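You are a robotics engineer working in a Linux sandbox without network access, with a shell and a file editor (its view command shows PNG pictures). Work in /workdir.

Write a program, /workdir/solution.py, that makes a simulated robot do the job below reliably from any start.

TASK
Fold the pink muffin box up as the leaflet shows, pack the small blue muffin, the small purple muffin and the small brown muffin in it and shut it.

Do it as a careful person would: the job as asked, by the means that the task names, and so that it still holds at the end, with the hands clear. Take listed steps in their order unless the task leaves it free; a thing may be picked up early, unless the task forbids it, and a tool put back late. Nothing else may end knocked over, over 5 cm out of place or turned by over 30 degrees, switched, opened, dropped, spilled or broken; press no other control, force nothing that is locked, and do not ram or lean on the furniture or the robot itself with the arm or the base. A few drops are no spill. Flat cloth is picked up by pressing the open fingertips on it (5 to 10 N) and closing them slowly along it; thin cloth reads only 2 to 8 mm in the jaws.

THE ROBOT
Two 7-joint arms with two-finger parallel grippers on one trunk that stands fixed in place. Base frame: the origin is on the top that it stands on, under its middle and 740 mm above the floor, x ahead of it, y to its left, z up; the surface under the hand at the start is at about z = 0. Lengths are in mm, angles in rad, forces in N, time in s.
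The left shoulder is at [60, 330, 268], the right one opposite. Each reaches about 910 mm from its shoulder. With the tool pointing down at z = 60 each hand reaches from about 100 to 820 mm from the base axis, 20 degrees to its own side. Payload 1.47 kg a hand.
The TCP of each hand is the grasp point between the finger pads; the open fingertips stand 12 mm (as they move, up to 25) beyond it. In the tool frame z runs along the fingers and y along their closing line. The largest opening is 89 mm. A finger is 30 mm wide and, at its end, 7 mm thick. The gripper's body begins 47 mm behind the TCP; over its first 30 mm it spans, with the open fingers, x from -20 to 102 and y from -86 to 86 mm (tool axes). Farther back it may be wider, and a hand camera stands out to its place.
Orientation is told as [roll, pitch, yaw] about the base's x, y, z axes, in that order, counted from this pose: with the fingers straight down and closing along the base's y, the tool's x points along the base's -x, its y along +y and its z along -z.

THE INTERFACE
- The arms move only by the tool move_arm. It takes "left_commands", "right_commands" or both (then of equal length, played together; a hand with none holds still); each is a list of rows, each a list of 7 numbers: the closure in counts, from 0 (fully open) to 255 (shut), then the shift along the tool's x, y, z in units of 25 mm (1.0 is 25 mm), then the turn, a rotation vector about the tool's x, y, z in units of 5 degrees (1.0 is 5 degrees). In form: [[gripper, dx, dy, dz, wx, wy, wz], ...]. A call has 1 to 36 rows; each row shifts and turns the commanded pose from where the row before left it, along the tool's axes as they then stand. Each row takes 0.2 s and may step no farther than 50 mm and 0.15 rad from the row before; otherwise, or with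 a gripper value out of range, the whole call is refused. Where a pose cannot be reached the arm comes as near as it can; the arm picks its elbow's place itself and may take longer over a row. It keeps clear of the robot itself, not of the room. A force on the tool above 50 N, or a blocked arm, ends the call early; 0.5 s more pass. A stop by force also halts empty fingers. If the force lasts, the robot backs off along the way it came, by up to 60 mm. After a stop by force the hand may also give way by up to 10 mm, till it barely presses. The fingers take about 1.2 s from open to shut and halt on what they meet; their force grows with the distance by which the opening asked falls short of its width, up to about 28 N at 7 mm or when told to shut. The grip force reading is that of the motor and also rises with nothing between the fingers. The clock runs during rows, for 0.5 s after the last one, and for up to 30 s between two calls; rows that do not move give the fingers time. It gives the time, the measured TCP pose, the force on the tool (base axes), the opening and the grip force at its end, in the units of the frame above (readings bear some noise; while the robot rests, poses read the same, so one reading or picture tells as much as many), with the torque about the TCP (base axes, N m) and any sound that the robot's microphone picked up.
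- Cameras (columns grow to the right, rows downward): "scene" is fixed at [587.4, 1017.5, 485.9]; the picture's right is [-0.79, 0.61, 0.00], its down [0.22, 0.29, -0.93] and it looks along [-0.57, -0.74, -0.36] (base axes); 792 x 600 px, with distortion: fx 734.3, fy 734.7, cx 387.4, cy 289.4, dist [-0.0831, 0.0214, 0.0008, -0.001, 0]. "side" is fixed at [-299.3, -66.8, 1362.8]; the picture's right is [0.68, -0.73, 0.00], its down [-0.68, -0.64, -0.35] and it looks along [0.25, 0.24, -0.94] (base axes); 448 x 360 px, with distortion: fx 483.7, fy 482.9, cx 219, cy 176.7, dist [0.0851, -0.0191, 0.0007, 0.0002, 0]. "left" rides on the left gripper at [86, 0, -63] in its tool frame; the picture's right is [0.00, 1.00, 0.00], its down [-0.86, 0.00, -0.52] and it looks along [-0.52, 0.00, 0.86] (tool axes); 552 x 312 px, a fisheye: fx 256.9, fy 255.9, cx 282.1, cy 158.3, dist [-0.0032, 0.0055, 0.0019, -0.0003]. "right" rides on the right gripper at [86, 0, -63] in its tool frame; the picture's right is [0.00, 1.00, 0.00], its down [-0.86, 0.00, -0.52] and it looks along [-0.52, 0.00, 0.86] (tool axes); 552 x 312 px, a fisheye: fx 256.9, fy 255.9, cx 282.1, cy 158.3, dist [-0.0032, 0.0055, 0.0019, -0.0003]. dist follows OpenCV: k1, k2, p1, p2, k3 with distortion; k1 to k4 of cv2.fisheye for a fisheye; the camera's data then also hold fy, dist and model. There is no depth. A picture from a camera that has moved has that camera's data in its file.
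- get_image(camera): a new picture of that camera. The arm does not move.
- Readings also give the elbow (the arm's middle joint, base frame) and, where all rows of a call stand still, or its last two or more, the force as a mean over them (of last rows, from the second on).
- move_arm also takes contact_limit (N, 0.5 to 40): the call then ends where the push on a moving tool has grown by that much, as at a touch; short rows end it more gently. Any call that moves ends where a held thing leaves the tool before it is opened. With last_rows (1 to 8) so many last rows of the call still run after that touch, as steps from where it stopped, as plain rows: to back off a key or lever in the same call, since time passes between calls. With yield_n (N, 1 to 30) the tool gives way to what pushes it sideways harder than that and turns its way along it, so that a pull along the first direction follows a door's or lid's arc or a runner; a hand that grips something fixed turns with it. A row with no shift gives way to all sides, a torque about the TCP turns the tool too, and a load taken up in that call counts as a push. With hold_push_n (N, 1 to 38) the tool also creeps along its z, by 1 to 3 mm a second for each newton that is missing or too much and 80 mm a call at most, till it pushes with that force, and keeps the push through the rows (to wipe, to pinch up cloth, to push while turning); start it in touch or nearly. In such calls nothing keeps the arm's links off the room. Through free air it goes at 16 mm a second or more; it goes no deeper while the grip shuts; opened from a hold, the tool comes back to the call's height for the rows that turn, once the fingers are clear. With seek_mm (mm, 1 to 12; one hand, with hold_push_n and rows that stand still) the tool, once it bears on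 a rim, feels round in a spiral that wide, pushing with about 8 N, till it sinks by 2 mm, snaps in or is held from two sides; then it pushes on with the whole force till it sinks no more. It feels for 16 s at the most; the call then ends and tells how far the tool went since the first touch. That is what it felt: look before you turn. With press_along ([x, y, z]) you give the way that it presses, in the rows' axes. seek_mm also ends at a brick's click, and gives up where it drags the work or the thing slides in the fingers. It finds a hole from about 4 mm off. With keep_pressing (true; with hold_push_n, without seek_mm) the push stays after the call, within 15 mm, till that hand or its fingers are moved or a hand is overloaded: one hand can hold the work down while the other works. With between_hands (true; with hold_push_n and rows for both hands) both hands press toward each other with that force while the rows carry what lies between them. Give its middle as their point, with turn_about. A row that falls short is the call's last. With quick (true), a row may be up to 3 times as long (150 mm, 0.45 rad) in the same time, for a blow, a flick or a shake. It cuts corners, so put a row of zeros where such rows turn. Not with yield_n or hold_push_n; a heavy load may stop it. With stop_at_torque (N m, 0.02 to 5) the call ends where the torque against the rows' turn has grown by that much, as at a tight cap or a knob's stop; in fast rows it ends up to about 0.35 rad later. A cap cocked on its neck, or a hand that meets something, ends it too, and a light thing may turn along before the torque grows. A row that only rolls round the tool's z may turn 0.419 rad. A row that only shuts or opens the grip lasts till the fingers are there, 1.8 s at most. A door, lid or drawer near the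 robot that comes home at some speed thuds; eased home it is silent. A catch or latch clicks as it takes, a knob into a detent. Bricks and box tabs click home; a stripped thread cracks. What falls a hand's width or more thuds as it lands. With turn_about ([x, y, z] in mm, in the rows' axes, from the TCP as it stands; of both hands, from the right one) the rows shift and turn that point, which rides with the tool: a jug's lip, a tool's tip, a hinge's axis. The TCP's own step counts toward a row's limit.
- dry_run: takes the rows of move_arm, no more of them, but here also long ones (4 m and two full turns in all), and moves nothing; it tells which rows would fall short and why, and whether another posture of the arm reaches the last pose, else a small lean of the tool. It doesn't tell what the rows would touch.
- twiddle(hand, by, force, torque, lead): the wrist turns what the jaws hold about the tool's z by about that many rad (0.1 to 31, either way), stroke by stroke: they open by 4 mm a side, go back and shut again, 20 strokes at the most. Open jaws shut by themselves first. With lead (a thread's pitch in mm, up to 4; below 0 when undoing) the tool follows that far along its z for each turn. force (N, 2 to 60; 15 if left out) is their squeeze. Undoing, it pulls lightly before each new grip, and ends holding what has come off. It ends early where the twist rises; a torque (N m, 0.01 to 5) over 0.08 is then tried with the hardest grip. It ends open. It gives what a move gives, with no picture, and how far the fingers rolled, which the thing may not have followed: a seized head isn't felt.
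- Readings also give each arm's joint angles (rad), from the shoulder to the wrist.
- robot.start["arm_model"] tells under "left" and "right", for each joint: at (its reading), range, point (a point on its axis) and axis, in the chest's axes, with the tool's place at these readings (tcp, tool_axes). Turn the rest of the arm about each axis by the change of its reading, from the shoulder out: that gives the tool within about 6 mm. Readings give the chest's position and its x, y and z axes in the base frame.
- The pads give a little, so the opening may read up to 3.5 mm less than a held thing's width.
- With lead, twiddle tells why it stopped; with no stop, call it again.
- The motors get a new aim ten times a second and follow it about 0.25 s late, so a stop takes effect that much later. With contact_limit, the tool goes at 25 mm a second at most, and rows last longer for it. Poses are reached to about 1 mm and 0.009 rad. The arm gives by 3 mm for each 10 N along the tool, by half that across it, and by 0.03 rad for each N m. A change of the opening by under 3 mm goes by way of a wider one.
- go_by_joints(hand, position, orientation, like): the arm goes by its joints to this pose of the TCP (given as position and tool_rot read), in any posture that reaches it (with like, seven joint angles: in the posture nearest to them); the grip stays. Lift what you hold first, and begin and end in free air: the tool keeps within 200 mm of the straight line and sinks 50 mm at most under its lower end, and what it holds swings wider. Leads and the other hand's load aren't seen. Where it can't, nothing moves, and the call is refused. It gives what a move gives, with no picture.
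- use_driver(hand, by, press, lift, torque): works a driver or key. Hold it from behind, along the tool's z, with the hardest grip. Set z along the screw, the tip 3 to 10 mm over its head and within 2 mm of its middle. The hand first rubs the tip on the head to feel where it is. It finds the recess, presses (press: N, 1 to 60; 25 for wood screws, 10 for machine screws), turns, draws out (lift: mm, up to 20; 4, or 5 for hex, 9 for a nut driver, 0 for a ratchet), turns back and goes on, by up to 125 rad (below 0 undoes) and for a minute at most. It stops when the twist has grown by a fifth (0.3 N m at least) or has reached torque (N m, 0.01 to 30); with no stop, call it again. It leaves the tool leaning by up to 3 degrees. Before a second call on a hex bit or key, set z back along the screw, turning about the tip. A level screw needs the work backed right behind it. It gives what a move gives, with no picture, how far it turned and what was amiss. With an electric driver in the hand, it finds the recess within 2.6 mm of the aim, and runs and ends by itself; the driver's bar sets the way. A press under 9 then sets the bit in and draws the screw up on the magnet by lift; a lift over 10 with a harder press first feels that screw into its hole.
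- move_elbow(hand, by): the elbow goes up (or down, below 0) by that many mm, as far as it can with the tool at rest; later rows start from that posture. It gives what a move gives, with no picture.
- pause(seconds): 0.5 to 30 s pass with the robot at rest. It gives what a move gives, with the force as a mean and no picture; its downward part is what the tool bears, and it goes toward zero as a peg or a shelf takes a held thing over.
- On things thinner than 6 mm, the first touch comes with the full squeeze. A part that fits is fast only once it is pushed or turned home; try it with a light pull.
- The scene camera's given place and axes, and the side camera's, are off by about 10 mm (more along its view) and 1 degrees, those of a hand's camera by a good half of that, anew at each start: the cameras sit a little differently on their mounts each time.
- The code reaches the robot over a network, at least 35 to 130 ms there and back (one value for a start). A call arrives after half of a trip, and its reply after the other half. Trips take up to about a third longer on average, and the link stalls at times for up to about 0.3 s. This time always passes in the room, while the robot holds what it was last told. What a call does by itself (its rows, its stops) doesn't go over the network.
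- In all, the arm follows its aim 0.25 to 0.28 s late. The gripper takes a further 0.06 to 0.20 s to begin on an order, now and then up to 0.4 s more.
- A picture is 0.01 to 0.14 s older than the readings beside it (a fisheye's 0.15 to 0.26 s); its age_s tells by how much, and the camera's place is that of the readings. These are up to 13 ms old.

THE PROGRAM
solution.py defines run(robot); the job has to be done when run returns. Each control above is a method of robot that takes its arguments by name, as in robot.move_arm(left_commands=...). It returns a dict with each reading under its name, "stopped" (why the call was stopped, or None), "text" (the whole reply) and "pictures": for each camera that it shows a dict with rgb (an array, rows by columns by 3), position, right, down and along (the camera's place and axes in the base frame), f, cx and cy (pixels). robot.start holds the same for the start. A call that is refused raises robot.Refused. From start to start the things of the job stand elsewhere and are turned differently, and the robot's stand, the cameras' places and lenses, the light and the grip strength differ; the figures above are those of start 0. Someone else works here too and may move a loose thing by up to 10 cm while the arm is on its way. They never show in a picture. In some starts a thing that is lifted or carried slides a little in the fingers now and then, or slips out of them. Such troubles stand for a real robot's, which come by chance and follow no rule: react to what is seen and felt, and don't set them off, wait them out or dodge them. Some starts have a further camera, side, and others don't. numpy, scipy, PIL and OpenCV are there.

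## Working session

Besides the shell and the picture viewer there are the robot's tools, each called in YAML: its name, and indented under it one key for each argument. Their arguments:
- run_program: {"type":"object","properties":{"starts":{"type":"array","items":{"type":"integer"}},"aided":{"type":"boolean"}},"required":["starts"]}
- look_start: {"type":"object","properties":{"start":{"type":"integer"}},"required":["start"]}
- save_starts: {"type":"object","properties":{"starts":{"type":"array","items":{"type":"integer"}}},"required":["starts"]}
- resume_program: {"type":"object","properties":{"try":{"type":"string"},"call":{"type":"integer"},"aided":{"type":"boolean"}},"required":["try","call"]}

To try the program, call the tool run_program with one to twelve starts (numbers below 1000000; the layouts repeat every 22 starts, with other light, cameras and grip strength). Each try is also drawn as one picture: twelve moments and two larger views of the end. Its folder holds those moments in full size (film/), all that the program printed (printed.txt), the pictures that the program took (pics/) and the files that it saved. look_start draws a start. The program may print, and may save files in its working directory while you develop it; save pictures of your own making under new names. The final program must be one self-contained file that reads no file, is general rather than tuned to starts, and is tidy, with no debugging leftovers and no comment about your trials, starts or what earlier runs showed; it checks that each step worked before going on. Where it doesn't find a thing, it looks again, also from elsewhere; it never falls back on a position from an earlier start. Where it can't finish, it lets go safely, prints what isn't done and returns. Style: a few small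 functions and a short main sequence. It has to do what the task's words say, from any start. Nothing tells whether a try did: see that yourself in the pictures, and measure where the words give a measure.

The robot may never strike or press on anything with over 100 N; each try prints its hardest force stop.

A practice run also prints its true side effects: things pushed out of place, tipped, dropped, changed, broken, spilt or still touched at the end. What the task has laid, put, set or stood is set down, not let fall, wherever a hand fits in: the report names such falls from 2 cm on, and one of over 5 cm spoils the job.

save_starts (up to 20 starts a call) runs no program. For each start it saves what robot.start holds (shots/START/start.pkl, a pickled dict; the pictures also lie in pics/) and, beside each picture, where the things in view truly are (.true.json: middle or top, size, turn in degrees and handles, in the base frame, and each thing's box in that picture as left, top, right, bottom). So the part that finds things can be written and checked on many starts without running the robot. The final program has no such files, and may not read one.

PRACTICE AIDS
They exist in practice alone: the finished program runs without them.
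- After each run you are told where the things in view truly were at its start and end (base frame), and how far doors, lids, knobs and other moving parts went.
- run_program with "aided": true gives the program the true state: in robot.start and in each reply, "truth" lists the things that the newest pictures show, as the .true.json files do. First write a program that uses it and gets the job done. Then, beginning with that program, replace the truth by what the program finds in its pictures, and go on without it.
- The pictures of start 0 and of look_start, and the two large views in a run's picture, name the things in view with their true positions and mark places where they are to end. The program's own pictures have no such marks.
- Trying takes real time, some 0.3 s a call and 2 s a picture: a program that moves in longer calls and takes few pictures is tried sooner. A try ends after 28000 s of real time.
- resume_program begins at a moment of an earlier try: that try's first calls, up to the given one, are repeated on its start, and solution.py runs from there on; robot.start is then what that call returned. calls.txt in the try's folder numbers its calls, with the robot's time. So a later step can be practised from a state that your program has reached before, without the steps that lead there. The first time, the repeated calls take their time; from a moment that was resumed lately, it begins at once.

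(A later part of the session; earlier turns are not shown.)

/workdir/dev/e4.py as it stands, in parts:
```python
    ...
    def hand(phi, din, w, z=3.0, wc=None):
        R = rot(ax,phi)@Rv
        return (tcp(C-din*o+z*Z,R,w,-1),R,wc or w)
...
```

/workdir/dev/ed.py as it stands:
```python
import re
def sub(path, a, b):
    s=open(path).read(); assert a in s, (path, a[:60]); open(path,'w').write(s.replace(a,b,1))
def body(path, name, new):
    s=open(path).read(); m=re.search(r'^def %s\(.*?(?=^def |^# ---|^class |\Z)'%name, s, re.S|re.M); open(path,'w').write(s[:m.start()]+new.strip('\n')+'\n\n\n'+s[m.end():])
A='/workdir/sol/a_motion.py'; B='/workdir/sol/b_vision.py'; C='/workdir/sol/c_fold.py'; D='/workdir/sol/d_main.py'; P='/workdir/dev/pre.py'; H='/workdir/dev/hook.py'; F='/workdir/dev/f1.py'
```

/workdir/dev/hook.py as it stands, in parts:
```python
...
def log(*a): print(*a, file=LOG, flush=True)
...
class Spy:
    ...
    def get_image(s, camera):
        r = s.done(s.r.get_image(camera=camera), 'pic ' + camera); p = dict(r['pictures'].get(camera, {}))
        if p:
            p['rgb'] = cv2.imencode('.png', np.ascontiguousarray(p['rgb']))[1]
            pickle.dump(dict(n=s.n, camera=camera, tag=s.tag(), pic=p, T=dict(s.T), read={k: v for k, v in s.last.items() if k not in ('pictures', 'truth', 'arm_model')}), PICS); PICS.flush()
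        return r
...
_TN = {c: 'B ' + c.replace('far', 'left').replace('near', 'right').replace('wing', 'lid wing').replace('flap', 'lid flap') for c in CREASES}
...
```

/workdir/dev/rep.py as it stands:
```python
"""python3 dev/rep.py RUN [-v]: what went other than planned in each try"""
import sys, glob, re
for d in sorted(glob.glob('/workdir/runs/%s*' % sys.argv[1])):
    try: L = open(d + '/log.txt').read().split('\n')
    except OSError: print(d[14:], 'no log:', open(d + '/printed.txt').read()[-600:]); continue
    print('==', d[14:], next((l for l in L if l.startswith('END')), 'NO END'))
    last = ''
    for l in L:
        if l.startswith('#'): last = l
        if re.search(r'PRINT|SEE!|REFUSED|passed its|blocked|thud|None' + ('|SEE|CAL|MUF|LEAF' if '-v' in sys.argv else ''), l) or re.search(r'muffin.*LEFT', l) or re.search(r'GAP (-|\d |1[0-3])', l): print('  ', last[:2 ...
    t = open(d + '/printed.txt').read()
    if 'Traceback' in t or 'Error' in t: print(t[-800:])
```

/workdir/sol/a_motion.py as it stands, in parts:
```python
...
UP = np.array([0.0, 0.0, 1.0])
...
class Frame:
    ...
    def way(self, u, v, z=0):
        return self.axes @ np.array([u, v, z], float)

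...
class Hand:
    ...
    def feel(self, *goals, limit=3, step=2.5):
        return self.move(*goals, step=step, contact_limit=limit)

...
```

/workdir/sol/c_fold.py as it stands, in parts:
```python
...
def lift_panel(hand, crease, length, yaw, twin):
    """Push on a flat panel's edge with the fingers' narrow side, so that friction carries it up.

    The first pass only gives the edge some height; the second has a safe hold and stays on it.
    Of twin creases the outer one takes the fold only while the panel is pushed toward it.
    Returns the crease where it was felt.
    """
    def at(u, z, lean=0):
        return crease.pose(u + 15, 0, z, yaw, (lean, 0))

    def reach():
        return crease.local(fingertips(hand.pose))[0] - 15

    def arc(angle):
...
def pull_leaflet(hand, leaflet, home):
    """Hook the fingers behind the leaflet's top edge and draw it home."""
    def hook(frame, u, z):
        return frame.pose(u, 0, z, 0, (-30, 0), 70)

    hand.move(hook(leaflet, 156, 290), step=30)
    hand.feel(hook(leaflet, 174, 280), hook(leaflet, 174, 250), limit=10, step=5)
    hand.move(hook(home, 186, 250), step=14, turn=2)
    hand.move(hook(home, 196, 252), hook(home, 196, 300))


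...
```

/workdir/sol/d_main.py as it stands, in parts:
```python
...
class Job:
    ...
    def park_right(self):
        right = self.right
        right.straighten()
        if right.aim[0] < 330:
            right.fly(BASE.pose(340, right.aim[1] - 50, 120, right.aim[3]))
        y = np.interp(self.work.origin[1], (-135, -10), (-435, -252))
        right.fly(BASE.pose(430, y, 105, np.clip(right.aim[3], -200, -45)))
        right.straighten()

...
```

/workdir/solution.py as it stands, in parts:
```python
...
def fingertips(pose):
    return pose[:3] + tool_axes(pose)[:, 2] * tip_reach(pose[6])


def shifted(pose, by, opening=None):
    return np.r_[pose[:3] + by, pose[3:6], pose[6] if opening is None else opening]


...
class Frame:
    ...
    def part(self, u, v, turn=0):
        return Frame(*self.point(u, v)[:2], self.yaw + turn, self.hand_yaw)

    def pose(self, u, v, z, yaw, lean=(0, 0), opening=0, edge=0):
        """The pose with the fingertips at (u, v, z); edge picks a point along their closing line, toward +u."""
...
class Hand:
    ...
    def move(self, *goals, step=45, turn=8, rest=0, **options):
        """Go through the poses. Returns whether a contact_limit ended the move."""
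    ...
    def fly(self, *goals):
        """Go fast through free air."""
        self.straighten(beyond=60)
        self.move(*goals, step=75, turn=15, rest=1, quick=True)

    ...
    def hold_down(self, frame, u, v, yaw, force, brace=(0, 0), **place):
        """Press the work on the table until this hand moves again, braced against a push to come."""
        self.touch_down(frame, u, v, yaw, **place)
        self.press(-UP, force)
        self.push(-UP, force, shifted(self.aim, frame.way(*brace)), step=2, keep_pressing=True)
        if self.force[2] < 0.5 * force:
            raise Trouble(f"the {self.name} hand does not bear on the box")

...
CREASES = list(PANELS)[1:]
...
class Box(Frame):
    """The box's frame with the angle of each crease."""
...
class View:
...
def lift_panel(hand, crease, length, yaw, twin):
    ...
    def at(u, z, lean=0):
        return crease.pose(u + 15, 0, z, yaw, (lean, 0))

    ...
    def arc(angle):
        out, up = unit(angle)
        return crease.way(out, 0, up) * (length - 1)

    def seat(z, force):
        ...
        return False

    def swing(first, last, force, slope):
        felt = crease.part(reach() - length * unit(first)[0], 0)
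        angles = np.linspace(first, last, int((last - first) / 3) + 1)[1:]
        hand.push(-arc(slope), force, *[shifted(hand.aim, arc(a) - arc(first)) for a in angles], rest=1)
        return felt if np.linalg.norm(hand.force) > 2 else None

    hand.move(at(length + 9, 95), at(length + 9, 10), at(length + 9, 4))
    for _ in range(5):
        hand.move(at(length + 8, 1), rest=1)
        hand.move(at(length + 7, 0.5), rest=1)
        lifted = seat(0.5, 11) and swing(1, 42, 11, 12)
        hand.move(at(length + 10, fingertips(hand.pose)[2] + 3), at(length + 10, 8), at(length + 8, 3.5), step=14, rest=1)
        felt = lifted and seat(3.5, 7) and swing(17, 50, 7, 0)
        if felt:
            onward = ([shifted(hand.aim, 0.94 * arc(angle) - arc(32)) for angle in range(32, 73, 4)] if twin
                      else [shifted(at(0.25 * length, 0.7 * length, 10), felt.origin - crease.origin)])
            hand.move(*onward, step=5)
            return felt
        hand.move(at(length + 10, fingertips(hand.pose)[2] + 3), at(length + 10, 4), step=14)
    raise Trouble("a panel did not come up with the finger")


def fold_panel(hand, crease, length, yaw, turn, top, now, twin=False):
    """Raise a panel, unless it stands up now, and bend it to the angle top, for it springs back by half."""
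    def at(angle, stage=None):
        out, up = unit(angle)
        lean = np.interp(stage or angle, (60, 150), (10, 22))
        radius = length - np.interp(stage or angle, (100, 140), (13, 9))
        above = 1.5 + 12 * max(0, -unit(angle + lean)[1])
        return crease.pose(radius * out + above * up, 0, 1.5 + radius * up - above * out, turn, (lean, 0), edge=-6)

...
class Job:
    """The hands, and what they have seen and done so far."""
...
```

```bash
cd /workdir && cp -r sol dev/sol056 && python3 - <<'E'
import sys; sys.path.insert(0,'dev')
from ed import *
sub(C,'''        lifted = seat(0.5, 11) and swing(1, 42, 11, 12)
        hand.move(at(length + 10, fingertips(hand.pose)[2] + 3), at(length + 10, 8), at(length + 8, 3.5), step=14, rest=1)
        felt = lifted and seat(3.5, 7) and swing(17, 50, 7, 0)
        if felt:
            onward = ([shifted(hand.aim, 0.94 * arc(angle) - arc(32)) for angle in range(32, 73, 4)] if twin
                      else [shifted(at(0.25 * length, 0.7 * length, 10), felt.origin - crease.origin)])
            hand.move(*onward, step=5)
            return felt
        hand.move(at(length + 10, fingertips(hand.pose)[2] + 3), at(length + 10, 4), step=14)
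''','''        felt = seat(0.5, 11) and swing(1, 19 if twin else 42, 11, 12)
        if felt and twin:
            for a, b, f in STAGES:
                swing(a, b, f, (a + b) / 2 - 7)
            if fingertips(hand.pose)[2] > 0.6 * length:
                return felt
        elif felt:
            back_off(3.5)
            if felt := seat(3.5, 7) and swing(17, 50, 7, 0):
                hand.move(shifted(at(0.25 * length, 0.7 * length, 10), felt.origin - crease.origin), step=5)
                return felt
        back_off(4)
''')
sub(C,'''    hand.move(at(length + 9, 95),''','''    def back_off(z):
        hand.move(at(length + 10, fingertips(hand.pose)[2] + 3), at(length + 10, 8), at(length + 8, z), step=14, rest=1)

    hand.move(at(length + 9, 95),''')
E
cat > dev/x1.py <<'E'
STAGES = [(19,31,20),(31,43,20),(43,55,20),(55,67,20)]
def true_box(T):
    b = T['B']; return Box(np.array([*b['centre'][:2], b['yaw'] % 360 - 180] + [T.get(_TN[c], {}).get('now', 0) for c in CREASES]))
def run(robot):
    global SPY
    SPY = Spy(robot); job = Job(SPY); SPY.get_image('scene')
    left, right = job.left, job.right; box = true_box(SPY.T)
    left.aim[6] = right.aim[6] = 0
    log('yaws', left.aim, right.aim)
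    left.fly(box.pose(0, 211, 110, 90))
    right.fly(box.pose(10, -65, 110, -270, (0, -18)))
    right.hold_down(box, 0, -58, -270, 29, brace=(0, 4), lean=(0, -18))
    crease = box.part(0, 81.5, 90)
    felt = fold_panel(left, crease.part(57.5, 0), 50.5, 90, 180, 170, 0, twin=True)
E
cat sol/*.py dev/hook.py dev/x1.py > solution.py; python3 -m pyflakes solution.py | head -5
```

```text
python3.13: No module named pyflakes
```

resume_program:
  try: "056_start51"
  call: 189
  aided: true

```text
start 51: the program ran to its end; ended at 410 s after 23 calls; force stops 1, the hardest at 50 N; side effects: muffin box is still touched; picture: runs/057_start51/film.png
truly, at the start (base frame, mm): pink muffin box middle [161.0, -194.0, 2.0], turned 180.0 degrees; small blue muffin middle [365.0, 224.0, 21.0], turned -65.0 degrees; pink muffin box inside top [161.0, -195.0, 3.0], turned 180.0 degrees; small purple muffin middle [289.0, 179.0, 21.0], turned 5.0 degrees; small brown muffin middle [205.0, 150.0, 21.0], turned 75.0 degrees; box leaflet middle [403.0, -168.0, 133.0], turned -93.0 degrees; long platter middle [287.0, 183.0, 6.0], turned 115.0 degrees; pink muffin box left side middle [263.0, -194.0, 2.0], turned to -0.0 degrees (shut 90.0, open 0.0); pink muffin box left front ear middle [263.0, -86.0, 2.0], turned to -0.0 degrees (shut 90.0, open 0.0); pink muffin box left back ear middle [263.0, -300.0, 2.0], turned to 0.0 degrees (shut 90.0, open 0.0); pink muffin box left lid wing middle [252.0, -406.0, 2.0], turned to 0.0 degrees (shut 90.0, open 0.0); folded blue t-shirt middle [292.0, 571.0, 31.0], turned -89.0 degrees
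truly, at the end (base frame, mm): pink muffin box middle [354.0, -126.0, 1.0], turned 173.0 degrees; small blue muffin middle [365.0, 224.0, 21.0], turned -65.0 degrees; pink muffin box inside top [354.0, -128.0, 3.0], turned 173.0 degrees; small purple muffin middle [289.0, 179.0, 21.0], turned 5.0 degrees; small brown muffin middle [205.0, 150.0, 21.0], turned 75.0 degrees; pink muffin box left back ear middle [392.0, -209.0, 28.0], turned to 92.4 degrees (shut 90.0, open 0.0); pink muffin box back wall middle [341.0, -233.0, 2.0], turned to 0.4 degrees (shut 90.0, open 0.0); pink muffin box left side middle [430.0, -136.0, 27.0], turned to 88.8 degrees (shut 90.0, open 0.0); pink muffin box right back ear middle [240.0, -220.0, 3.0], turned to 0.7 degrees (shut 90.0, open 0.0); pink muffin box inner wall middle [371.0, 12.0, 28.0], turned to 85.0 degrees (shut 90.0, open 0.0); pink muffin box right side middle [252.0, -114.0, 3.0], turned to 3.8 degrees (shut 90.0, open 0.0); pink muffin box wall top middle [371.0, 9.0, 2.0], turned to 3.3 degrees (shut 90.0, open 0.0); pink muffin box lid middle [328.0, -334.0, 2.0], turned to -0.4 degrees (shut 90.0, open 0.0); pink muffin box left front ear middle [411.0, -57.0, 28.0], turned to 93.9 degrees (shut 90.0, open 0.0); pink muffin box front wall middle [367.0, -20.0, 2.0], turned to 0.4 degrees (shut 90.0, open 0.0); pink muffin box left lid wing middle [419.0, -349.0, 2.0], turned to 0.3 degrees (shut 90.0, open 0.0)
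truly, parts that move: pink muffin box left side turns from 90 (shut) to 0 (open) degrees: -0 at the start, -0 to 160.9 on the way, 88.8 at the end; pink muffin box left front ear turns from 90 (shut) to 0 (open) degrees: -0 at the start, -77.8 to 172 on the way, 93.9 at the end; pink muffin box left back ear turns from 90 (shut) to 0 (open) degrees: 0 at the start, -77.8 to 172 on the way, 92.4 at the end; pink muffin box left lid wing turns from 90 (shut) to 0 (open) degrees: 0 at the start, 0 to 0.3 on the way, 0.3 at the end; pink muffin box front wall turns from 90 (shut) to 0 (open) degrees: -0 at the start, -0.2 to 1.4 on the way, 0.4 at the end; pink muffin box back wall turns from 90 (shut) to 0 (open) degrees: -0 at the start, -0.2 to 0.4 on the way, 0.4 at the end; pink muffin box wall top turns from 90 (shut) to 0 (open) degrees: -0 at the start, -0.2 to 16.3 on the way, 3.3 at the end; pink muffin box inner wall turns from 90 (shut) to 0 (open) degrees: 0 at the start, 0 to 154.8 on the way, 85 at the end
```

```bash
cd /workdir && cut -c1-200 runs/057_start51/log.txt
```

```text
#1 run pic scene | B(354,-125 y-7.0) LBE92 LFE94 LS89 leaf(605,-163 y-90) bl(365,224,21) br(205,150,21) pu(289,179,21)
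yaws [ 445.5 -152.3  244.4  180.2   -0.9    1.4    0. ] [ 428.7 -435.6  129.1 -200.     0.5    0.1    0. ]
#2 run L[378.9 86.6 114.8] w0 |
#3 run R[ 355. -190.4 110. ] w0 | RS4
#4 touch_down R[ 349. -182.7 11.4] w0 |
#5 touch_down R[ 348.8 -181.9 7.6] w0 row 6: TOUCH |
#6 hold_down R[ 347.8 -182.8 7.2] w0 F[ 3 5 12] | B(353,-125 y-7.0)
#7 hold_down R[ 347.9 -182.8 6.8] w0 F[-3 -3 29] | B(353,-126 y-7.0)
#8 lift_panel L[380.3 86.5 3.2] w0 | B(353,-125 y-7.0)
#9 lift_panel L[379.6 85.9 1. ] w0 |
#10 lift_panel L[379.5 85. 1. ] w0 |
#11 seat L[378.2 76.4 0.9] w0 row 11: TOUCH |
#12 seat L[378.2 76.4 1.1] w0 F[1 8 0] |
#13 swing L[377.2 74.1 16.1] w0 F[ 1 12 1] | B(353,-126 y-7.0) IW7 WT7
#14 swing L[377.3 69.1 26. ] w0 F[ 1 18 6] | IW15 WT13
#15 swing L[376.1 59.5 37.6] w0 F[-2 16 12] | B(354,-127 y-7.0) IW37 WT10
#16 swing L[375.1 46.7 45.5] w0 F[-2 10 13] | IW59 WT6
#17 swing L[373.6 33. 49.2] w0 F[-5 5 14] | IW79 WT3
#18 fold_panel L[378.7 81.1 34.4] w0 | IW38 WT0
#19 fold_panel L[379.7 76.5 24. ] w0 |
#20 fold_panel L[367.8 -21.9 12.6] w0 F[2 3 4] | IW155 WT11
#21 fold_panel L[367.5 -23.3 10.5] w0 F[1 4 6] | WT16
#22 fold_panel L[376.4 40.4 45.2] w0 | B(354,-126 y-7.0) IW85 WT3
#23 fold_panel L[377. 56.8 111.1] w0 |
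```

```bash
cd /workdir && python3 - <<'E'
import sys; sys.path.insert(0,'dev')
from ed import *
sub(C,'''        if felt and twin:
            for a, b, f in STAGES:
                swing(a, b, f, (a + b) / 2 - 7)
            if fingertips(hand.pose)[2] > 0.6 * length:
                return felt
        elif felt:
''','''        if felt and twin:
            if swing(19, 34, 19, 20) and swing(34, 58, 19, 40) and fingertips(hand.pose)[2] > 0.6 * length:
                return felt
        elif felt:
''')
sub(C,'''    The first pass only gives the edge some height; the second has a safe hold and stays on it.
    Of twin creases the outer one takes the fold only while the panel is pushed toward it.
''','''    The first pass only gives the edge some height; the second has a safe hold and stays on it.
    Of twin creases the outer one takes the fold only while the panel is pushed hard toward it.
''')
sub(C,'''    hand.feel(hook(leaflet, 174, 280), hook(leaflet, 174, 250), limit=10, step=5)
''','''    if hand.feel(hook(leaflet, 174, 280), limit=6, step=5):
        hand.move(shifted(hand.aim, leaflet.way(-4, 0)))
    hand.feel(shifted(hand.aim, (250 - fingertips(hand.pose)[2]) * UP), limit=10, step=5)
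''')
E
dev/mk; sed -n 1,60p sol/c_fold.py; python3 dev/rep.py 056 | cut -c1-220 | head -90
```

```text
# ----------------------------------------------------------------- folding
# A crease is a Frame on the fold line whose u points out along the flat panel.

def lift_panel(hand, crease, length, yaw, twin):
    """Push on a flat panel's edge with the fingers' narrow side, so that friction carries it up.

    The first pass only gives the edge some height; the second has a safe hold and stays on it.
    Of twin creases the outer one takes the fold only while the panel is pushed hard toward it.
    Returns the crease where it was felt.
    """
    def at(u, z, lean=0):
        return crease.pose(u + 15, 0, z, yaw, (lean, 0))

    def reach():
        return crease.local(fingertips(hand.pose))[0] - 15

    def arc(angle):
        out, up = unit(angle)
        return crease.way(out, 0, up) * (length - 1)

    def seat(z, force):
        for _ in range(4):
            if not hand.feel(at(length - 17, z), limit=3.5, step=1.2):
                return False
            if hand.press(crease.way(-1, 0), force) or z > 1:
                return True
            hand.move(at(reach() + 1.5, z), rest=1)
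        return False

    def swing(first, last, force, slope):
        felt = crease.part(reach() - length * unit(first)[0], 0)
        angles = np.linspace(first, last, int((last - first) / 3) + 1)[1:]
        hand.push(-arc(slope), force, *[shifted(hand.aim, arc(a) - arc(first)) for a in angles], rest=1)
        return felt if np.linalg.norm(hand.force) > 2 else None

    def back_off(z):
        hand.move(at(length + 10, fingertips(hand.pose)[2] + 3), at(length + 10, 8), at(length + 8, z), step=14, rest=1)

    hand.move(at(length + 9, 95), at(length + 9, 10), at(length + 9, 4))
    for _ in range(5):
        hand.move(at(length + 8, 1), rest=1)
        hand.move(at(length + 7, 0.5), rest=1)
        felt = seat(0.5, 11) and swing(1, 19 if twin else 42, 11, 12)
        if felt and twin:
            if swing(19, 34, 19, 20) and swing(34, 58, 19, 40) and fingertips(hand.pose)[2] > 0.6 * length:
                return felt
        elif felt:
            back_off(3.5)
            if felt := seat(3.5, 7) and swing(17, 50, 7, 0):
                hand.move(shifted(at(0.25 * length, 0.7 * length, 10), felt.origin - crease.origin), step=5)
                return felt
        back_off(4)
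    raise Trouble("a panel did not come up with the finger")


def fold_panel(hand, crease, length, yaw, turn, top, now, twin=False):
    """Raise a panel, unless it stands up now, and bend it to the angle top, for it springs back by half."""
    def at(angle, stage=None):
== 056_start32 END 910.7
   #6 find_things pic right   SEE! [118.  125.2  -0.1] err [-5.   0.2 -0.1] q0.99 {'wall top': '-9/-0', 'near wing': '-9/0'}
   #17 see_blank pic right    SEE! [116.7 127.1  -0. ] err [-6.3  2.1 -0. ] q1.00 {'wall top': '-10/-0', 'far front ear': '-10/-0', 'near side': '-10/-0', 'near wing': '-9/0'}
   #33 see_blank pic right    SEE! [235.7  68.3  -7.1] err [-4.3  0.3 -0.1] q0.98 {'front wall': '-9/0', 'wall top': '10/-0', 'flap': '-7/0', 'far side': '-9/0', 'near side': '-9/0', 'near wing': '-
   #46 see_blank pic right    SEE! [334.2   2.3 -10. ] err [-0.8  1.3  0. ] q0.89 {'wall top': '-10/0', 'flap': '-9/0', 'far side': '-16/0', 'far wing': '-19/0', 'near front ear': '-9/0'}
   #58 calibrate_camera pic   SEE! [339.9   0.8  -9.7] err [ 4.9 -0.2  0.3] q1.00 {'far side': '7/0'}
   #97 fold pic left |   GAP 13 [ 433.9 -127.8  229.7    0. ] [ 431.8 -140.2  232.7    0. ] row 4
   #469 see_leaflet pic lef PRINT The box is folded, packed and shut.
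== 056_start33 END 842.4
   #7 find_things pic right   SEE! [168.8 112.4   6.5] err [-0.2  5.4  0.5] q0.94 {'wall top': '20/-0', 'flap': '8/0', 'near side': '13/-0'}
   #18 see_blank pic right    SEE! [168.4 113.    6.7] err [-0.6  6.   0.7] q0.94 {'wall top': '20/-0', 'flap': '7/0', 'far side': '20/-0', 'near side': '21/-0', 'near wing': '10/0'}
   #33 see_blank pic right    SEE! [279.5  42.3   1.4] err [-0.5  4.3  0.4] q0.96 {'wall top': '20/0', 'flap': '6/0', 'far side': '20/0', 'near side': '20/0'}
   #48 see_blank pic right    SEE! [327.4   4.5  -0.9] err [-0.6  5.5  0.1] q0.94 {'wall top': '20/-0', 'flap': '7/0', 'far side': '21/0', 'far wing': '11/0', 'near side': '20/0'}
   #60 calibrate_camera pic   SEE! [328.3   0.1  -1.2] err [ 0.3  1.1 -0.2] q0.91 {'wall top': '-10/-0', 'flap': '-9/0', 'far side': '7/0', 'near front ear': '-8/0', 'near wing': '-10/0'}
   #447 see_leaflet pic lef PRINT The box is folded, packed and shut.
== 056_start36 END 868.4
   #18 see_blank pic right    SEE! [154.7 119.8  -9.3] err [-4.3  2.8 -0.3] q1.00 
   #34 see_blank pic right    SEE! [246.1  67.  -14.3] err [-1.9  1.  -0.3] q1.00 {'far side': '-7/0', 'far wing': '-9/0'}
   #67 calibrate_camera pic   SEE! [332.5  -6.2 -18.6] err [-4.5  2.8 -0.6] q1.00 
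   #98 fold pic left |   GAP 7 [ 451.8 -141.8  239.7    0. ] [ 453.5 -140.9  233.2    0. ] row 4
   #460 see_leaflet pic lef PRINT The box is folded, packed and shut.
== 056_start39 END 883.6
   #6 find_things pic right   SEE! [132.1 123.5  -6.9] err [ 0.1 -0.5 -0.9] q1.00 {'wall top': '-9/-0'}
   #17 see_blank pic right    SEE! [131.9 123.4  -6.8] err [-0.1 -0.6 -0.8] q1.00 {'wall top': '-9/-0', 'far side': '-8/-0', 'near side': '-6/-0'}
   #32 see_blank pic right    SEE! [254.9  59.8 -13.5] err [ 0.9 -0.2 -0.5] q1.00 {'near side': '-6/0', 'near wing': '-8/0'}
   #49 see_blank pic right    SEE! [330.    3.1 -16.3] err [ 1.  -0.9 -0.3] q1.00 {'wall top': '-9/-0', 'far side': '-7/0', 'far wing': '-8/0'}
   #60 calibrate_camera pic   SEE! [332.5   7.4 -15.5] err [3.5 3.4 0.5] q0.88 {'wall top': '-19/-0', 'far front ear': '-19/0', 'near side': '-11/0', 'near front ear': '-9/0', 'near wing': '-17/0'}
   #449 see_leaflet pic lef PRINT The box is folded, packed and shut.
== 056_start40 END 880.8
   #6 find_things pic right   SEE! [134.2 137.7  -4.2] err [0.2 5.7 0.8] q0.97 {'wall top': '10/-0'}
   #17 see_blank pic right    SEE! [136.5 137.8  -4.4] err [2.5 5.8 0.6] q0.97 {'wall top': '10/-0', 'near side': '11/-0'}
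   #29 see_blank pic right    SEE! [273.   56.  -15.6] err [0.  4.  0.4] q0.97 {'wall top': '10/0', 'near side': '11/0'}
   #45 see_blank pic right    SEE! [334.9   3.9 -18.8] err [1.9 6.9 1.2] q0.98 {'wall top': '10/0', 'far side': '11/0', 'near side': '11/0'}
   #57 calibrate_camera pic   SEE! [333.2   2.2 -19.7] err [0.2 5.2 0.3] q1.00 
   #87 fold pic left |   GAP 9 [ 448.1 -136.2  237.7    0. ] [ 454.5 -142.   237.3    0. ] row 4
   #463 see_leaflet pic lef PRINT The box is folded, packed and shut.
== 056_start41 END 872.1
   #48 see_blank pic right    SEE! [298.3  23.6  -9.4] err [-0.7 -1.4  0.6] q1.00 {'far wing': '-8/0'}
   #59 see_blank pic right    SEE! [332.7  -2.6 -11.1] err [-1.3 -0.6 -0.1] q1.00 {'near wing': '-8/0'}
   #71 calibrate_camera pic   SEE! [335.2   2.1 -11.9] err [ 1.2  4.1 -0.9] q1.00 {'near wing': '-7/0'}
   #103 fold pic left |   GAP 11 [ 430.8 -132.4  231.1    0. ] [ 438.4 -140.1  234.2    0. ] row 4
   #460 see_leaflet pic lef PRINT The box is folded, packed and shut.
== 056_start46 END 574.7
   #6 find_things pic right   SEE! [129.4 155.1 -13. ] err [ 4.4  2.1 -1. ] q1.00 
   #17 see_blank pic right    SEE! [131.  154.  -13.4] err [ 6.   1.  -1.4] q0.98 {'far side': '-16/-0'}
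   #33 see_blank pic right    SEE! [263.2  70.2 -22.5] err [ 4.2  2.2 -0.5] q1.00 
   #41 see_blank pic right    SEE! [314.1  17.7 -25.4] err [ 5.1 -0.3 -0.4] q1.00 {'far side': '-7/0', 'far wing': '-9/0'}
   #49 see_blank pic right    SEE! [332.5  -4.6 -26. ] err [4.5 0.4 0. ] q1.00 {'far wing': '-8/0'}
   #61 calibrate_camera pic   SEE! [321.4   0.4 -25.5] err [-6.6  5.4  0.5] q1.00 
   #208 roll_inner_wall L[3 PRINT Again: the inner wall did not go down
   #218 fold pic left |   SEE! [335.4  -7.7   2.6] err [0.4 1.3 0.6] q0.97 {'front wall': '58/52', 'wall top': '30/78', 'inner wall': '100/32'}
   #231 roll_inner_wall L[3 PRINT Again: the inner wall did not go down
   #242 fold pic left |   SEE! [336.4  -5.7   2.6] err [0.4 1.3 0.6] q0.98 {'front wall': '58/52', 'wall top': '30/77', 'inner wall': '100/36'}
   #255 roll_inner_wall L[3 PRINT Again: the inner wall did not go down
   #266 fold pic left |   SEE! [336.2  -3.2   2.9] err [ 0.2  1.8 -0.1] q0.98 {'front wall': '58/52', 'wall top': '30/76', 'inner wall': '100/36'}
   #279 roll_inner_wall L[3 PRINT Again: the inner wall did not go down
   #289 fold pic left |   SEE! [334.9   1.3   2.9] err [ 0.9  2.3 -0.1] q0.98 {'front wall': '59/52', 'wall top': '30/77', 'inner wall': '100/36'}
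   #289 fold pic left | PRINT Stopped: these creases do not stay folded: front wall, wall top, inner wall, far side, near side. Not done: fold front, fold lid flaps, raise back wall, pack muffin
== 056_start47 END 939.8
   #8 find_things pic right   SEE! [  82.9 -138.3   -5.9] err [ 8.9 10.7  0.1] q1.00 
   #19 see_blank pic left |   SEE! [  81.4 -150.4   -5.6] err [ 7.4 -1.4  0.4] q0.91 {'flap': '9/0'}
   #34 see_blank pic left |   SEE! [ 148.9 -145.2   -9. ] err [ 6.9 -1.2 -0. ] q0.88 {'flap': '9/0'}
   #50 see_blank pic left |   SEE! [ 240.3 -144.   -13.9] err [ 8.3 -1.   0.1] q0.95 {'flap': '9/0', 'far wing': '9/0', 'near side': '9/0'}
   #65 see_blank pic left |   SEE! [ 321.2 -142.7  -18.5] err [ 9.2 -3.7  0.5] q0.91 {'wall top': '10/0', 'flap': '8/0', 'near side': '11/0', 'near wing': '10/0'}
   #73 calibrate_camera pic   SEE! [ 319.  -144.2  -18.5] err [ 7.  -5.2  0.5] q0.97 {'inner wall': '10/0', 'near side': '6/0'}
   #469 put_leaflet_back pi   SEE! [152.5 -44.5  -3.2] err [-1.5  0.5 -0.2] q0.96 {'near side': '70/90'}
   #494 pull_leaflet R[ 443 PRINT Stopped: the leaflet does not come back to its place. Not done: put leaflet back
== 056_start50 END 851.4
   #18 see_blank pic right    SEE! [154.5 139.3  15.8] err [ 2.5  2.3 -0.2] q1.00 {'far wing': '-8/0'}
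   #26 see_blank pic right    SEE! [280.6  46.4   9. ] err [ 2.6  0.4 -0. ] q1.00 {'near wing': '-7/0'}
   #39 see_blank pic right    SEE! [330.1   5.3   7.7] err [ 3.1  2.3 -0.3] q1.00 {'far wing': '-8/0'}
   #50 calibrate_camera pic   SEE! [326.6   5.1   8.2] err [-0.4  2.1  0.2] q1.00 {'wall top': '10/0', 'far front ear': '11/0', 'near side': '5/0'}
   #90 carry pic left |   SEE! [334.2 -10.8  -0.3] err [-0.8  0.2 -0.3] q0.97 {'far side': '93/88'}
   #366 pack_muffins pic le   SEE! [331.4 230.9   0.5] err [-1.6 -0.1  0.5] q1.00 {'flap': '60/66'}
   #441 see_leaflet pic lef PRINT The box is folded, packed and shut.
== 056_start51 END 599.1
   #19 see_blank pic left |   SEE! [ 165.5 -201.3   -0.3] err [ 4.5 -7.3 -0.3] q0.85 {'flap': '-18/0', 'far side': '8/-0', 'far wing': '-21/0', 'near side': '-11/-0', 'near wing': '-19/0'}
   #34 see_blank pic left |   SEE! [ 242.8 -169.8   -6.1] err [ 3.8 -4.8 -0.1] q0.81 {'inner wall': '-18/0', 'flap': '-18/0', 'far wing': '-21/0', 'near side': '-12/0'}
   #49 see_blank pic left |   SEE! [ 320.4 -146.4  -12.9] err [ 3.4 -4.4  0.1] q0.90 {'wall top': '-10/0', 'flap': '-19/0', 'far side': '-19/0', 'far wing': '-21/0', 'near side': '-11/0', 'near wing
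   #57 calibrate_camera pic   SEE! [ 320.  -144.7  -12.9] err [ 3.  -2.7  0.1] q0.90 {'wall top': '-10/0', 'flap': '-10/0', 'far front ear': '-10/0', 'near side': '-11/0', 'near wing': '-17/0'}
   #97 fold pic left |   SEE! [ 315.  -141.1  -13.6] err [-1.  -1.1 -0.6] q0.97 {'far front ear': '-35/-41'}
   #223 roll_inner_wall L[3 PRINT Again: the inner wall did not go down
   #232 fold pic left |   SEE! [ 335.7 -133.1    1.8] err [ 0.7 -1.1 -0.2] q0.98 {'front wall': '58/51', 'wall top': '30/80', 'inner wall': '100/32'}
   #245 roll_inner_wall L[3 PRINT Again: the inner wall did not go down
   #254 fold pic left |   SEE! [ 334.2 -132.8    1.6] err [-0.8 -0.8 -0.4] q0.98 {'front wall': '58/51', 'wall top': '30/79', 'inner wall': '100/34'}
   #267 roll_inner_wall L[3 PRINT Again: the inner wall did not go down
   #276 fold pic left |   SEE! [ 332.8 -133.8    1.5] err [-1.2 -0.8 -0.5] q0.98 {'front wall': '58/52', 'wall top': '30/79', 'inner wall': '100/34'}
   #289 roll_inner_wall L[3 PRINT Again: the inner wall did not go down
   #299 fold pic left |   SEE! [ 332.9 -134.2    1.1] err [-0.1 -1.2  0.1] q0.98 {'front wall': '58/52', 'wall top': '30/79', 'inner wall': '100/34'}
   #299 fold pic left | PRINT Stopped: these creases do not stay folded: front wall, wall top, inner wall, far side, near side. Not done: fold front, fold lid flaps, raise back wall, pack muffin
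```

```bash
cd /workdir && python3 - <<'E'
import sys; sys.path.insert(0,'dev')
from ed import *
sub(D,"np.clip(right.aim[3], -200, -45)","np.clip(right.aim[3], -200, -135)")
E
dev/mk
```

```text
(no output)
```

run_program:
  starts: [66,67,68,69,70,71,73,74,78,79,81,82]
  aided: true

```text
start 66: the program ran to its end; ended at 862 s after 453 calls; force stops 0; side effects: none; picture: runs/058_start66/film.png
truly, at the start (base frame, mm): pink muffin box middle [194.0, 155.0, 2.0], turned 176.0 degrees; small blue muffin middle [206.0, 473.0, 21.0], turned -111.0 degrees; pink muffin box inside top [194.0, 153.0, 3.0], turned 176.0 degrees; small purple muffin middle [121.0, 497.0, 21.0], turned -41.0 degrees; small brown muffin middle [42.0, 537.0, 21.0], turned 29.0 degrees; box leaflet middle [417.0, 121.0, 133.0], turned -92.0 degrees; pink muffin box left back ear middle [289.0, 41.0, 2.0], turned to 0.0 degrees (shut 90.0, open 0.0); pink muffin box left side middle [296.0, 148.0, 2.0], turned to -0.0 degrees (shut 90.0, open 0.0); pink muffin box left lid wing middle [271.0, -64.0, 2.0], turned to 0.0 degrees (shut 90.0, open 0.0); pink muffin box left front ear middle [303.0, 255.0, 2.0], turned to -0.0 degrees (shut 90.0, open 0.0); folded blue t-shirt middle [292.0, 871.0, 31.0], turned -89.0 degrees; pink muffin box back wall middle [187.0, 48.0, 2.0], turned to -0.0 degrees (shut 90.0, open 0.0); long platter middle [123.0, 501.0, 6.0], turned 69.0 degrees; folded navy t-shirt middle [295.0, 875.0, 10.0], turned -91.0 degrees; pink muffin box lid middle [180.0, -54.0, 2.0], turned to 0.0 degrees (shut 90.0, open 0.0); pink muffin box front wall middle [202.0, 262.0, 2.0], turned to -0.0 degrees (shut 90.0, open 0.0)
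truly, at the end (base frame, mm): pink muffin box middle [223.0, 194.0, 2.0], turned -180.0 degrees; small blue muffin middle [224.0, 162.0, 20.0], turned 120.0 degrees; pink muffin box inside top [223.0, 192.0, 3.0], turned -180.0 degrees; small purple muffin middle [257.0, 218.0, 20.0], turned -111.0 degrees; small brown muffin middle [192.0, 217.0, 20.0], turned -67.0 degrees; box leaflet middle [417.0, 123.0, 133.0], turned -90.0 degrees; pink muffin box left back ear middle [271.0, 116.0, 27.0], turned to 89.5 degrees (shut 90.0, open 0.0); pink muffin box lid middle [223.0, 187.0, 50.0], turned to 93.9 degrees (shut 90.0, open 0.0); pink muffin box back wall middle [223.0, 111.0, 27.0], turned to 87.6 degrees (shut 90.0, open 0.0); pink muffin box left lid wing middle [295.0, 190.0, 31.0], turned to 90.4 degrees (shut 90.0, open 0.0); pink muffin box left side middle [299.0, 194.0, 27.0], turned to 89.8 degrees (shut 90.0, open 0.0); pink muffin box right back ear middle [175.0, 116.0, 27.0], turned to 89.6 degrees (shut 90.0, open 0.0); pink muffin box wall top middle [223.0, 273.0, 53.0], turned to 86.0 degrees (shut 90.0, open 0.0); pink muffin box right lid wing middle [150.0, 190.0, 31.0], turned to 88.5 degrees (shut 90.0, open 0.0); pink muffin box right side middle [146.0, 194.0, 27.0], turned to 89.5 degrees (shut 90.0, open 0.0); pink muffin box left front ear middle [270.0, 273.0, 27.0], turned to 89.6 degrees (shut 90.0, open 0.0)
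truly, parts that move: pink muffin box left back ear turns from 90 (shut) to 0 (open) degrees: 0 at the start, -74 to 169.4 on the way, 89.5 at the end; pink muffin box left side turns from 90 (shut) to 0 (open) degrees: -0 at the start, -0 to 159.8 on the way, 89.8 at the end; pink muffin box left lid wing turns from 90 (shut) to 0 (open) degrees: 0 at the start, 0 to 171.1 on the way, 90.4 at the end; pink muffin box left front ear turns from 90 (shut) to 0 (open) degrees: -0 at the start, -74 to 169.4 on the way, 89.6 at the end; pink muffin box back wall turns from 90 (shut) to 0 (open) degrees: -0 at the start, -2.4 to 90.5 on the way, 87.6 at the end; pink muffin box lid turns from 90 (shut) to 0 (open) degrees: 0 at the start, -0.8 to 93.9 on the way, 93.9 at the end; pink muffin box front wall turns from 90 (shut) to 0 (open) degrees: -0 at the start, -0.2 to 90.5 on the way, 89.5 at the end; pink muffin box inner wall turns from 90 (shut) to 0 (open) degrees: 0 at the start, 0 to 154.7 on the way, 93.2 at the end
The box is folded, packed and shut.

start 67: the program ran to its end; ended at 909 s after 466 calls; force stops 0; side effects: none; picture: runs/058_start67/film.png
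truly, at the start (base frame, mm): pink muffin box middle [126.0, 154.0, 2.0], turned 166.0 degrees; small blue muffin middle [213.0, 589.0, 21.0], turned 33.0 degrees; pink muffin box inside top [126.0, 153.0, 3.0], turned 166.0 degrees; small purple muffin middle [268.0, 519.0, 21.0], turned 103.0 degrees; small brown muffin middle [309.0, 441.0, 21.0], turned 173.0 degrees; box leaflet middle [396.0, 110.0, 133.0], turned -89.0 degrees; pink muffin box left side middle [225.0, 130.0, 2.0], turned to -0.0 degrees (shut 90.0, open 0.0); pink muffin box left back ear middle [199.0, 26.0, 2.0], turned to 0.0 degrees (shut 90.0, open 0.0); pink muffin box left front ear middle [251.0, 234.0, 2.0], turned to -0.0 degrees (shut 90.0, open 0.0); long platter middle [264.0, 517.0, 6.0], turned -147.0 degrees; pink muffin box inner wall middle [166.0, 314.0, 2.0], turned to 0.0 degrees (shut 90.0, open 0.0); pink muffin box wall top middle [159.0, 287.0, 2.0], turned to -0.0 degrees (shut 90.0, open 0.0); pink muffin box front wall middle [152.0, 258.0, 2.0], turned to -0.0 degrees (shut 90.0, open 0.0); pink muffin box left lid wing middle [163.0, -74.0, 2.0], turned to 0.0 degrees (shut 90.0, open 0.0); pink muffin box back wall middle [100.0, 50.0, 2.0], turned to -0.0 degrees (shut 90.0, open 0.0); pink muffin box lid middle [75.0, -49.0, 2.0], turned to 0.0 degrees (shut 90.0, open 0.0)
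truly, at the end (base frame, mm): pink muffin box middle [210.0, 200.0, 2.0], turned 179.0 degrees; small blue muffin middle [212.0, 168.0, 20.0], turned -118.0 degrees; pink muffin box inside top [210.0, 198.0, 3.0], turned 179.0 degrees; small purple muffin middle [177.0, 223.0, 20.0], turned 58.0 degrees; small brown muffin middle [239.0, 221.0, 20.0], turned 147.0 degrees; box leaflet middle [405.0, 116.0, 133.0], turned -90.0 degrees; pink muffin box left back ear middle [256.0, 121.0, 27.0], turned to 89.5 degrees (shut 90.0, open 0.0); pink muffin box lid middle [210.0, 193.0, 52.0], turned to 92.7 degrees (shut 90.0, open 0.0); pink muffin box back wall middle [208.0, 117.0, 27.0], turned to 87.5 degrees (shut 90.0, open 0.0); pink muffin box left lid wing middle [281.0, 195.0, 33.0], turned to 91.7 degrees (shut 90.0, open 0.0); pink muffin box left side middle [286.0, 199.0, 27.0], turned to 89.8 degrees (shut 90.0, open 0.0); pink muffin box right back ear middle [160.0, 123.0, 27.0], turned to 89.4 degrees (shut 90.0, open 0.0); pink muffin box wall top middle [211.0, 279.0, 53.0], turned to 85.9 degrees (shut 90.0, open 0.0); pink muffin box right lid wing middle [138.0, 198.0, 33.0], turned to 92.5 degrees (shut 90.0, open 0.0); pink muffin box right side middle [133.0, 202.0, 27.0], turned to 89.4 degrees (shut 90.0, open 0.0); pink muffin box left front ear middle [259.0, 278.0, 27.0], turned to 89.6 degrees (shut 90.0, open 0.0)
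truly, parts that move: pink muffin box left side turns from 90 (shut) to 0 (open) degrees: -0 at the start, -0 to 159.3 on the way, 89.8 at the end; pink muffin box left back ear turns from 90 (shut) to 0 (open) degrees: 0 at the start, -72.4 to 170.1 on the way, 89.5 at the end; pink muffin box left front ear turns from 90 (shut) to 0 (open) degrees: -0 at the start, -72.4 to 170.3 on the way, 89.6 at the end; pink muffin box inner wall turns from 90 (shut) to 0 (open) degrees: 0 at the start, 0 to 154.8 on the way, 93.2 at the end; pink muffin box wall top turns from 90 (shut) to 0 (open) degrees: -0 at the start, -0.3 to 88.5 on the way, 85.9 at the end; pink muffin box front wall turns from 90 (shut) to 0 (open) degrees: -0 at the start, -0.2 to 90.5 on the way, 89.5 at the end; pink muffin box left lid wing turns from 90 (shut) to 0 (open) degrees: 0 at the start, 0 to 171.4 on the way, 91.7 at the end; pink muffin box back wall turns from 90 (shut) to 0 (open) degrees: -0 at the start, -1.9 to 90.5 on the way, 87.5 at the end
The box is folded, packed and shut.

start 68: the program ran to its end; ended at 866 s after 455 calls; force stops 0; side effects: none; picture: runs/058_start68/film.png
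truly, at the start (base frame, mm): pink muffin box middle [125.0, 153.0, 2.0], turned 168.0 degrees; small blue muffin middle [122.0, 599.0, 21.0], turned 52.0 degrees; pink muffin box inside top [125.0, 151.0, 3.0], turned 168.0 degrees; small purple muffin middle [196.0, 550.0, 21.0], turned 122.0 degrees; small brown muffin middle [260.0, 489.0, 21.0], turned -168.0 degrees; box leaflet middle [403.0, 149.0, 133.0], turned -101.0 degrees; pink muffin box left side middle [225.0, 131.0, 2.0], turned to -0.0 degrees (shut 90.0, open 0.0); pink muffin box left back ear middle [202.0, 27.0, 2.0], turned to 0.0 degrees (shut 90.0, open 0.0); pink muffin box left front ear middle [248.0, 236.0, 2.0], turned to -0.0 degrees (shut 90.0, open 0.0); pink muffin box left lid wing middle [169.0, -74.0, 2.0], turned to 0.0 degrees (shut 90.0, open 0.0); long platter middle [194.0, 547.0, 6.0], turned -128.0 degrees; folded blue t-shirt middle [292.0, 871.0, 31.0], turned -89.0 degrees; pink muffin box back wall middle [102.0, 48.0, 2.0], turned to -0.0 degrees (shut 90.0, open 0.0); folded navy t-shirt middle [295.0, 875.0, 10.0], turned -91.0 degrees; pink muffin box front wall middle [148.0, 258.0, 2.0], turned to -0.0 degrees (shut 90.0, open 0.0); pink muffin box lid middle [80.0, -51.0, 2.0], turned to 0.0 degrees (shut 90.0, open 0.0)
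truly, at the end (base frame, mm): pink muffin box middle [179.0, 187.0, 2.0], turned 180.0 degrees; small blue muffin middle [178.0, 156.0, 20.0], turned -116.0 degrees; pink muffin box inside top [179.0, 185.0, 3.0], turned 180.0 degrees; small purple muffin middle [147.0, 212.0, 20.0], turned 63.0 degrees; box leaflet middle [407.0, 140.0, 133.0], turned -99.0 degrees; pink muffin box lid middle [179.0, 180.0, 50.0], turned to 94.1 degrees (shut 90.0, open 0.0); pink muffin box left back ear middle [227.0, 108.0, 27.0], turned to 89.5 degrees (shut 90.0, open 0.0); pink muffin box left lid wing middle [251.0, 182.0, 30.0], turned to 90.3 degrees (shut 90.0, open 0.0); pink muffin box left side middle [256.0, 186.0, 27.0], turned to 89.9 degrees (shut 90.0, open 0.0); pink muffin box back wall middle [179.0, 104.0, 27.0], turned to 87.6 degrees (shut 90.0, open 0.0); pink muffin box wall top middle [180.0, 265.0, 53.0], turned to 87.5 degrees (shut 90.0, open 0.0); pink muffin box right back ear middle [131.0, 109.0, 27.0], turned to 89.6 degrees (shut 90.0, open 0.0); pink muffin box left front ear middle [227.0, 265.0, 27.0], turned to 89.6 degrees (shut 90.0, open 0.0); pink muffin box lid flap middle [180.0, 257.0, 27.0], turned to 85.6 degrees (shut 90.0, open 0.0); pink muffin box inner wall middle [180.0, 262.0, 28.0], turned to 91.7 degrees (shut 90.0, open 0.0); pink muffin box front wall middle [180.0, 269.0, 27.0], turned to 89.4 degrees (shut 90.0, open 0.0)
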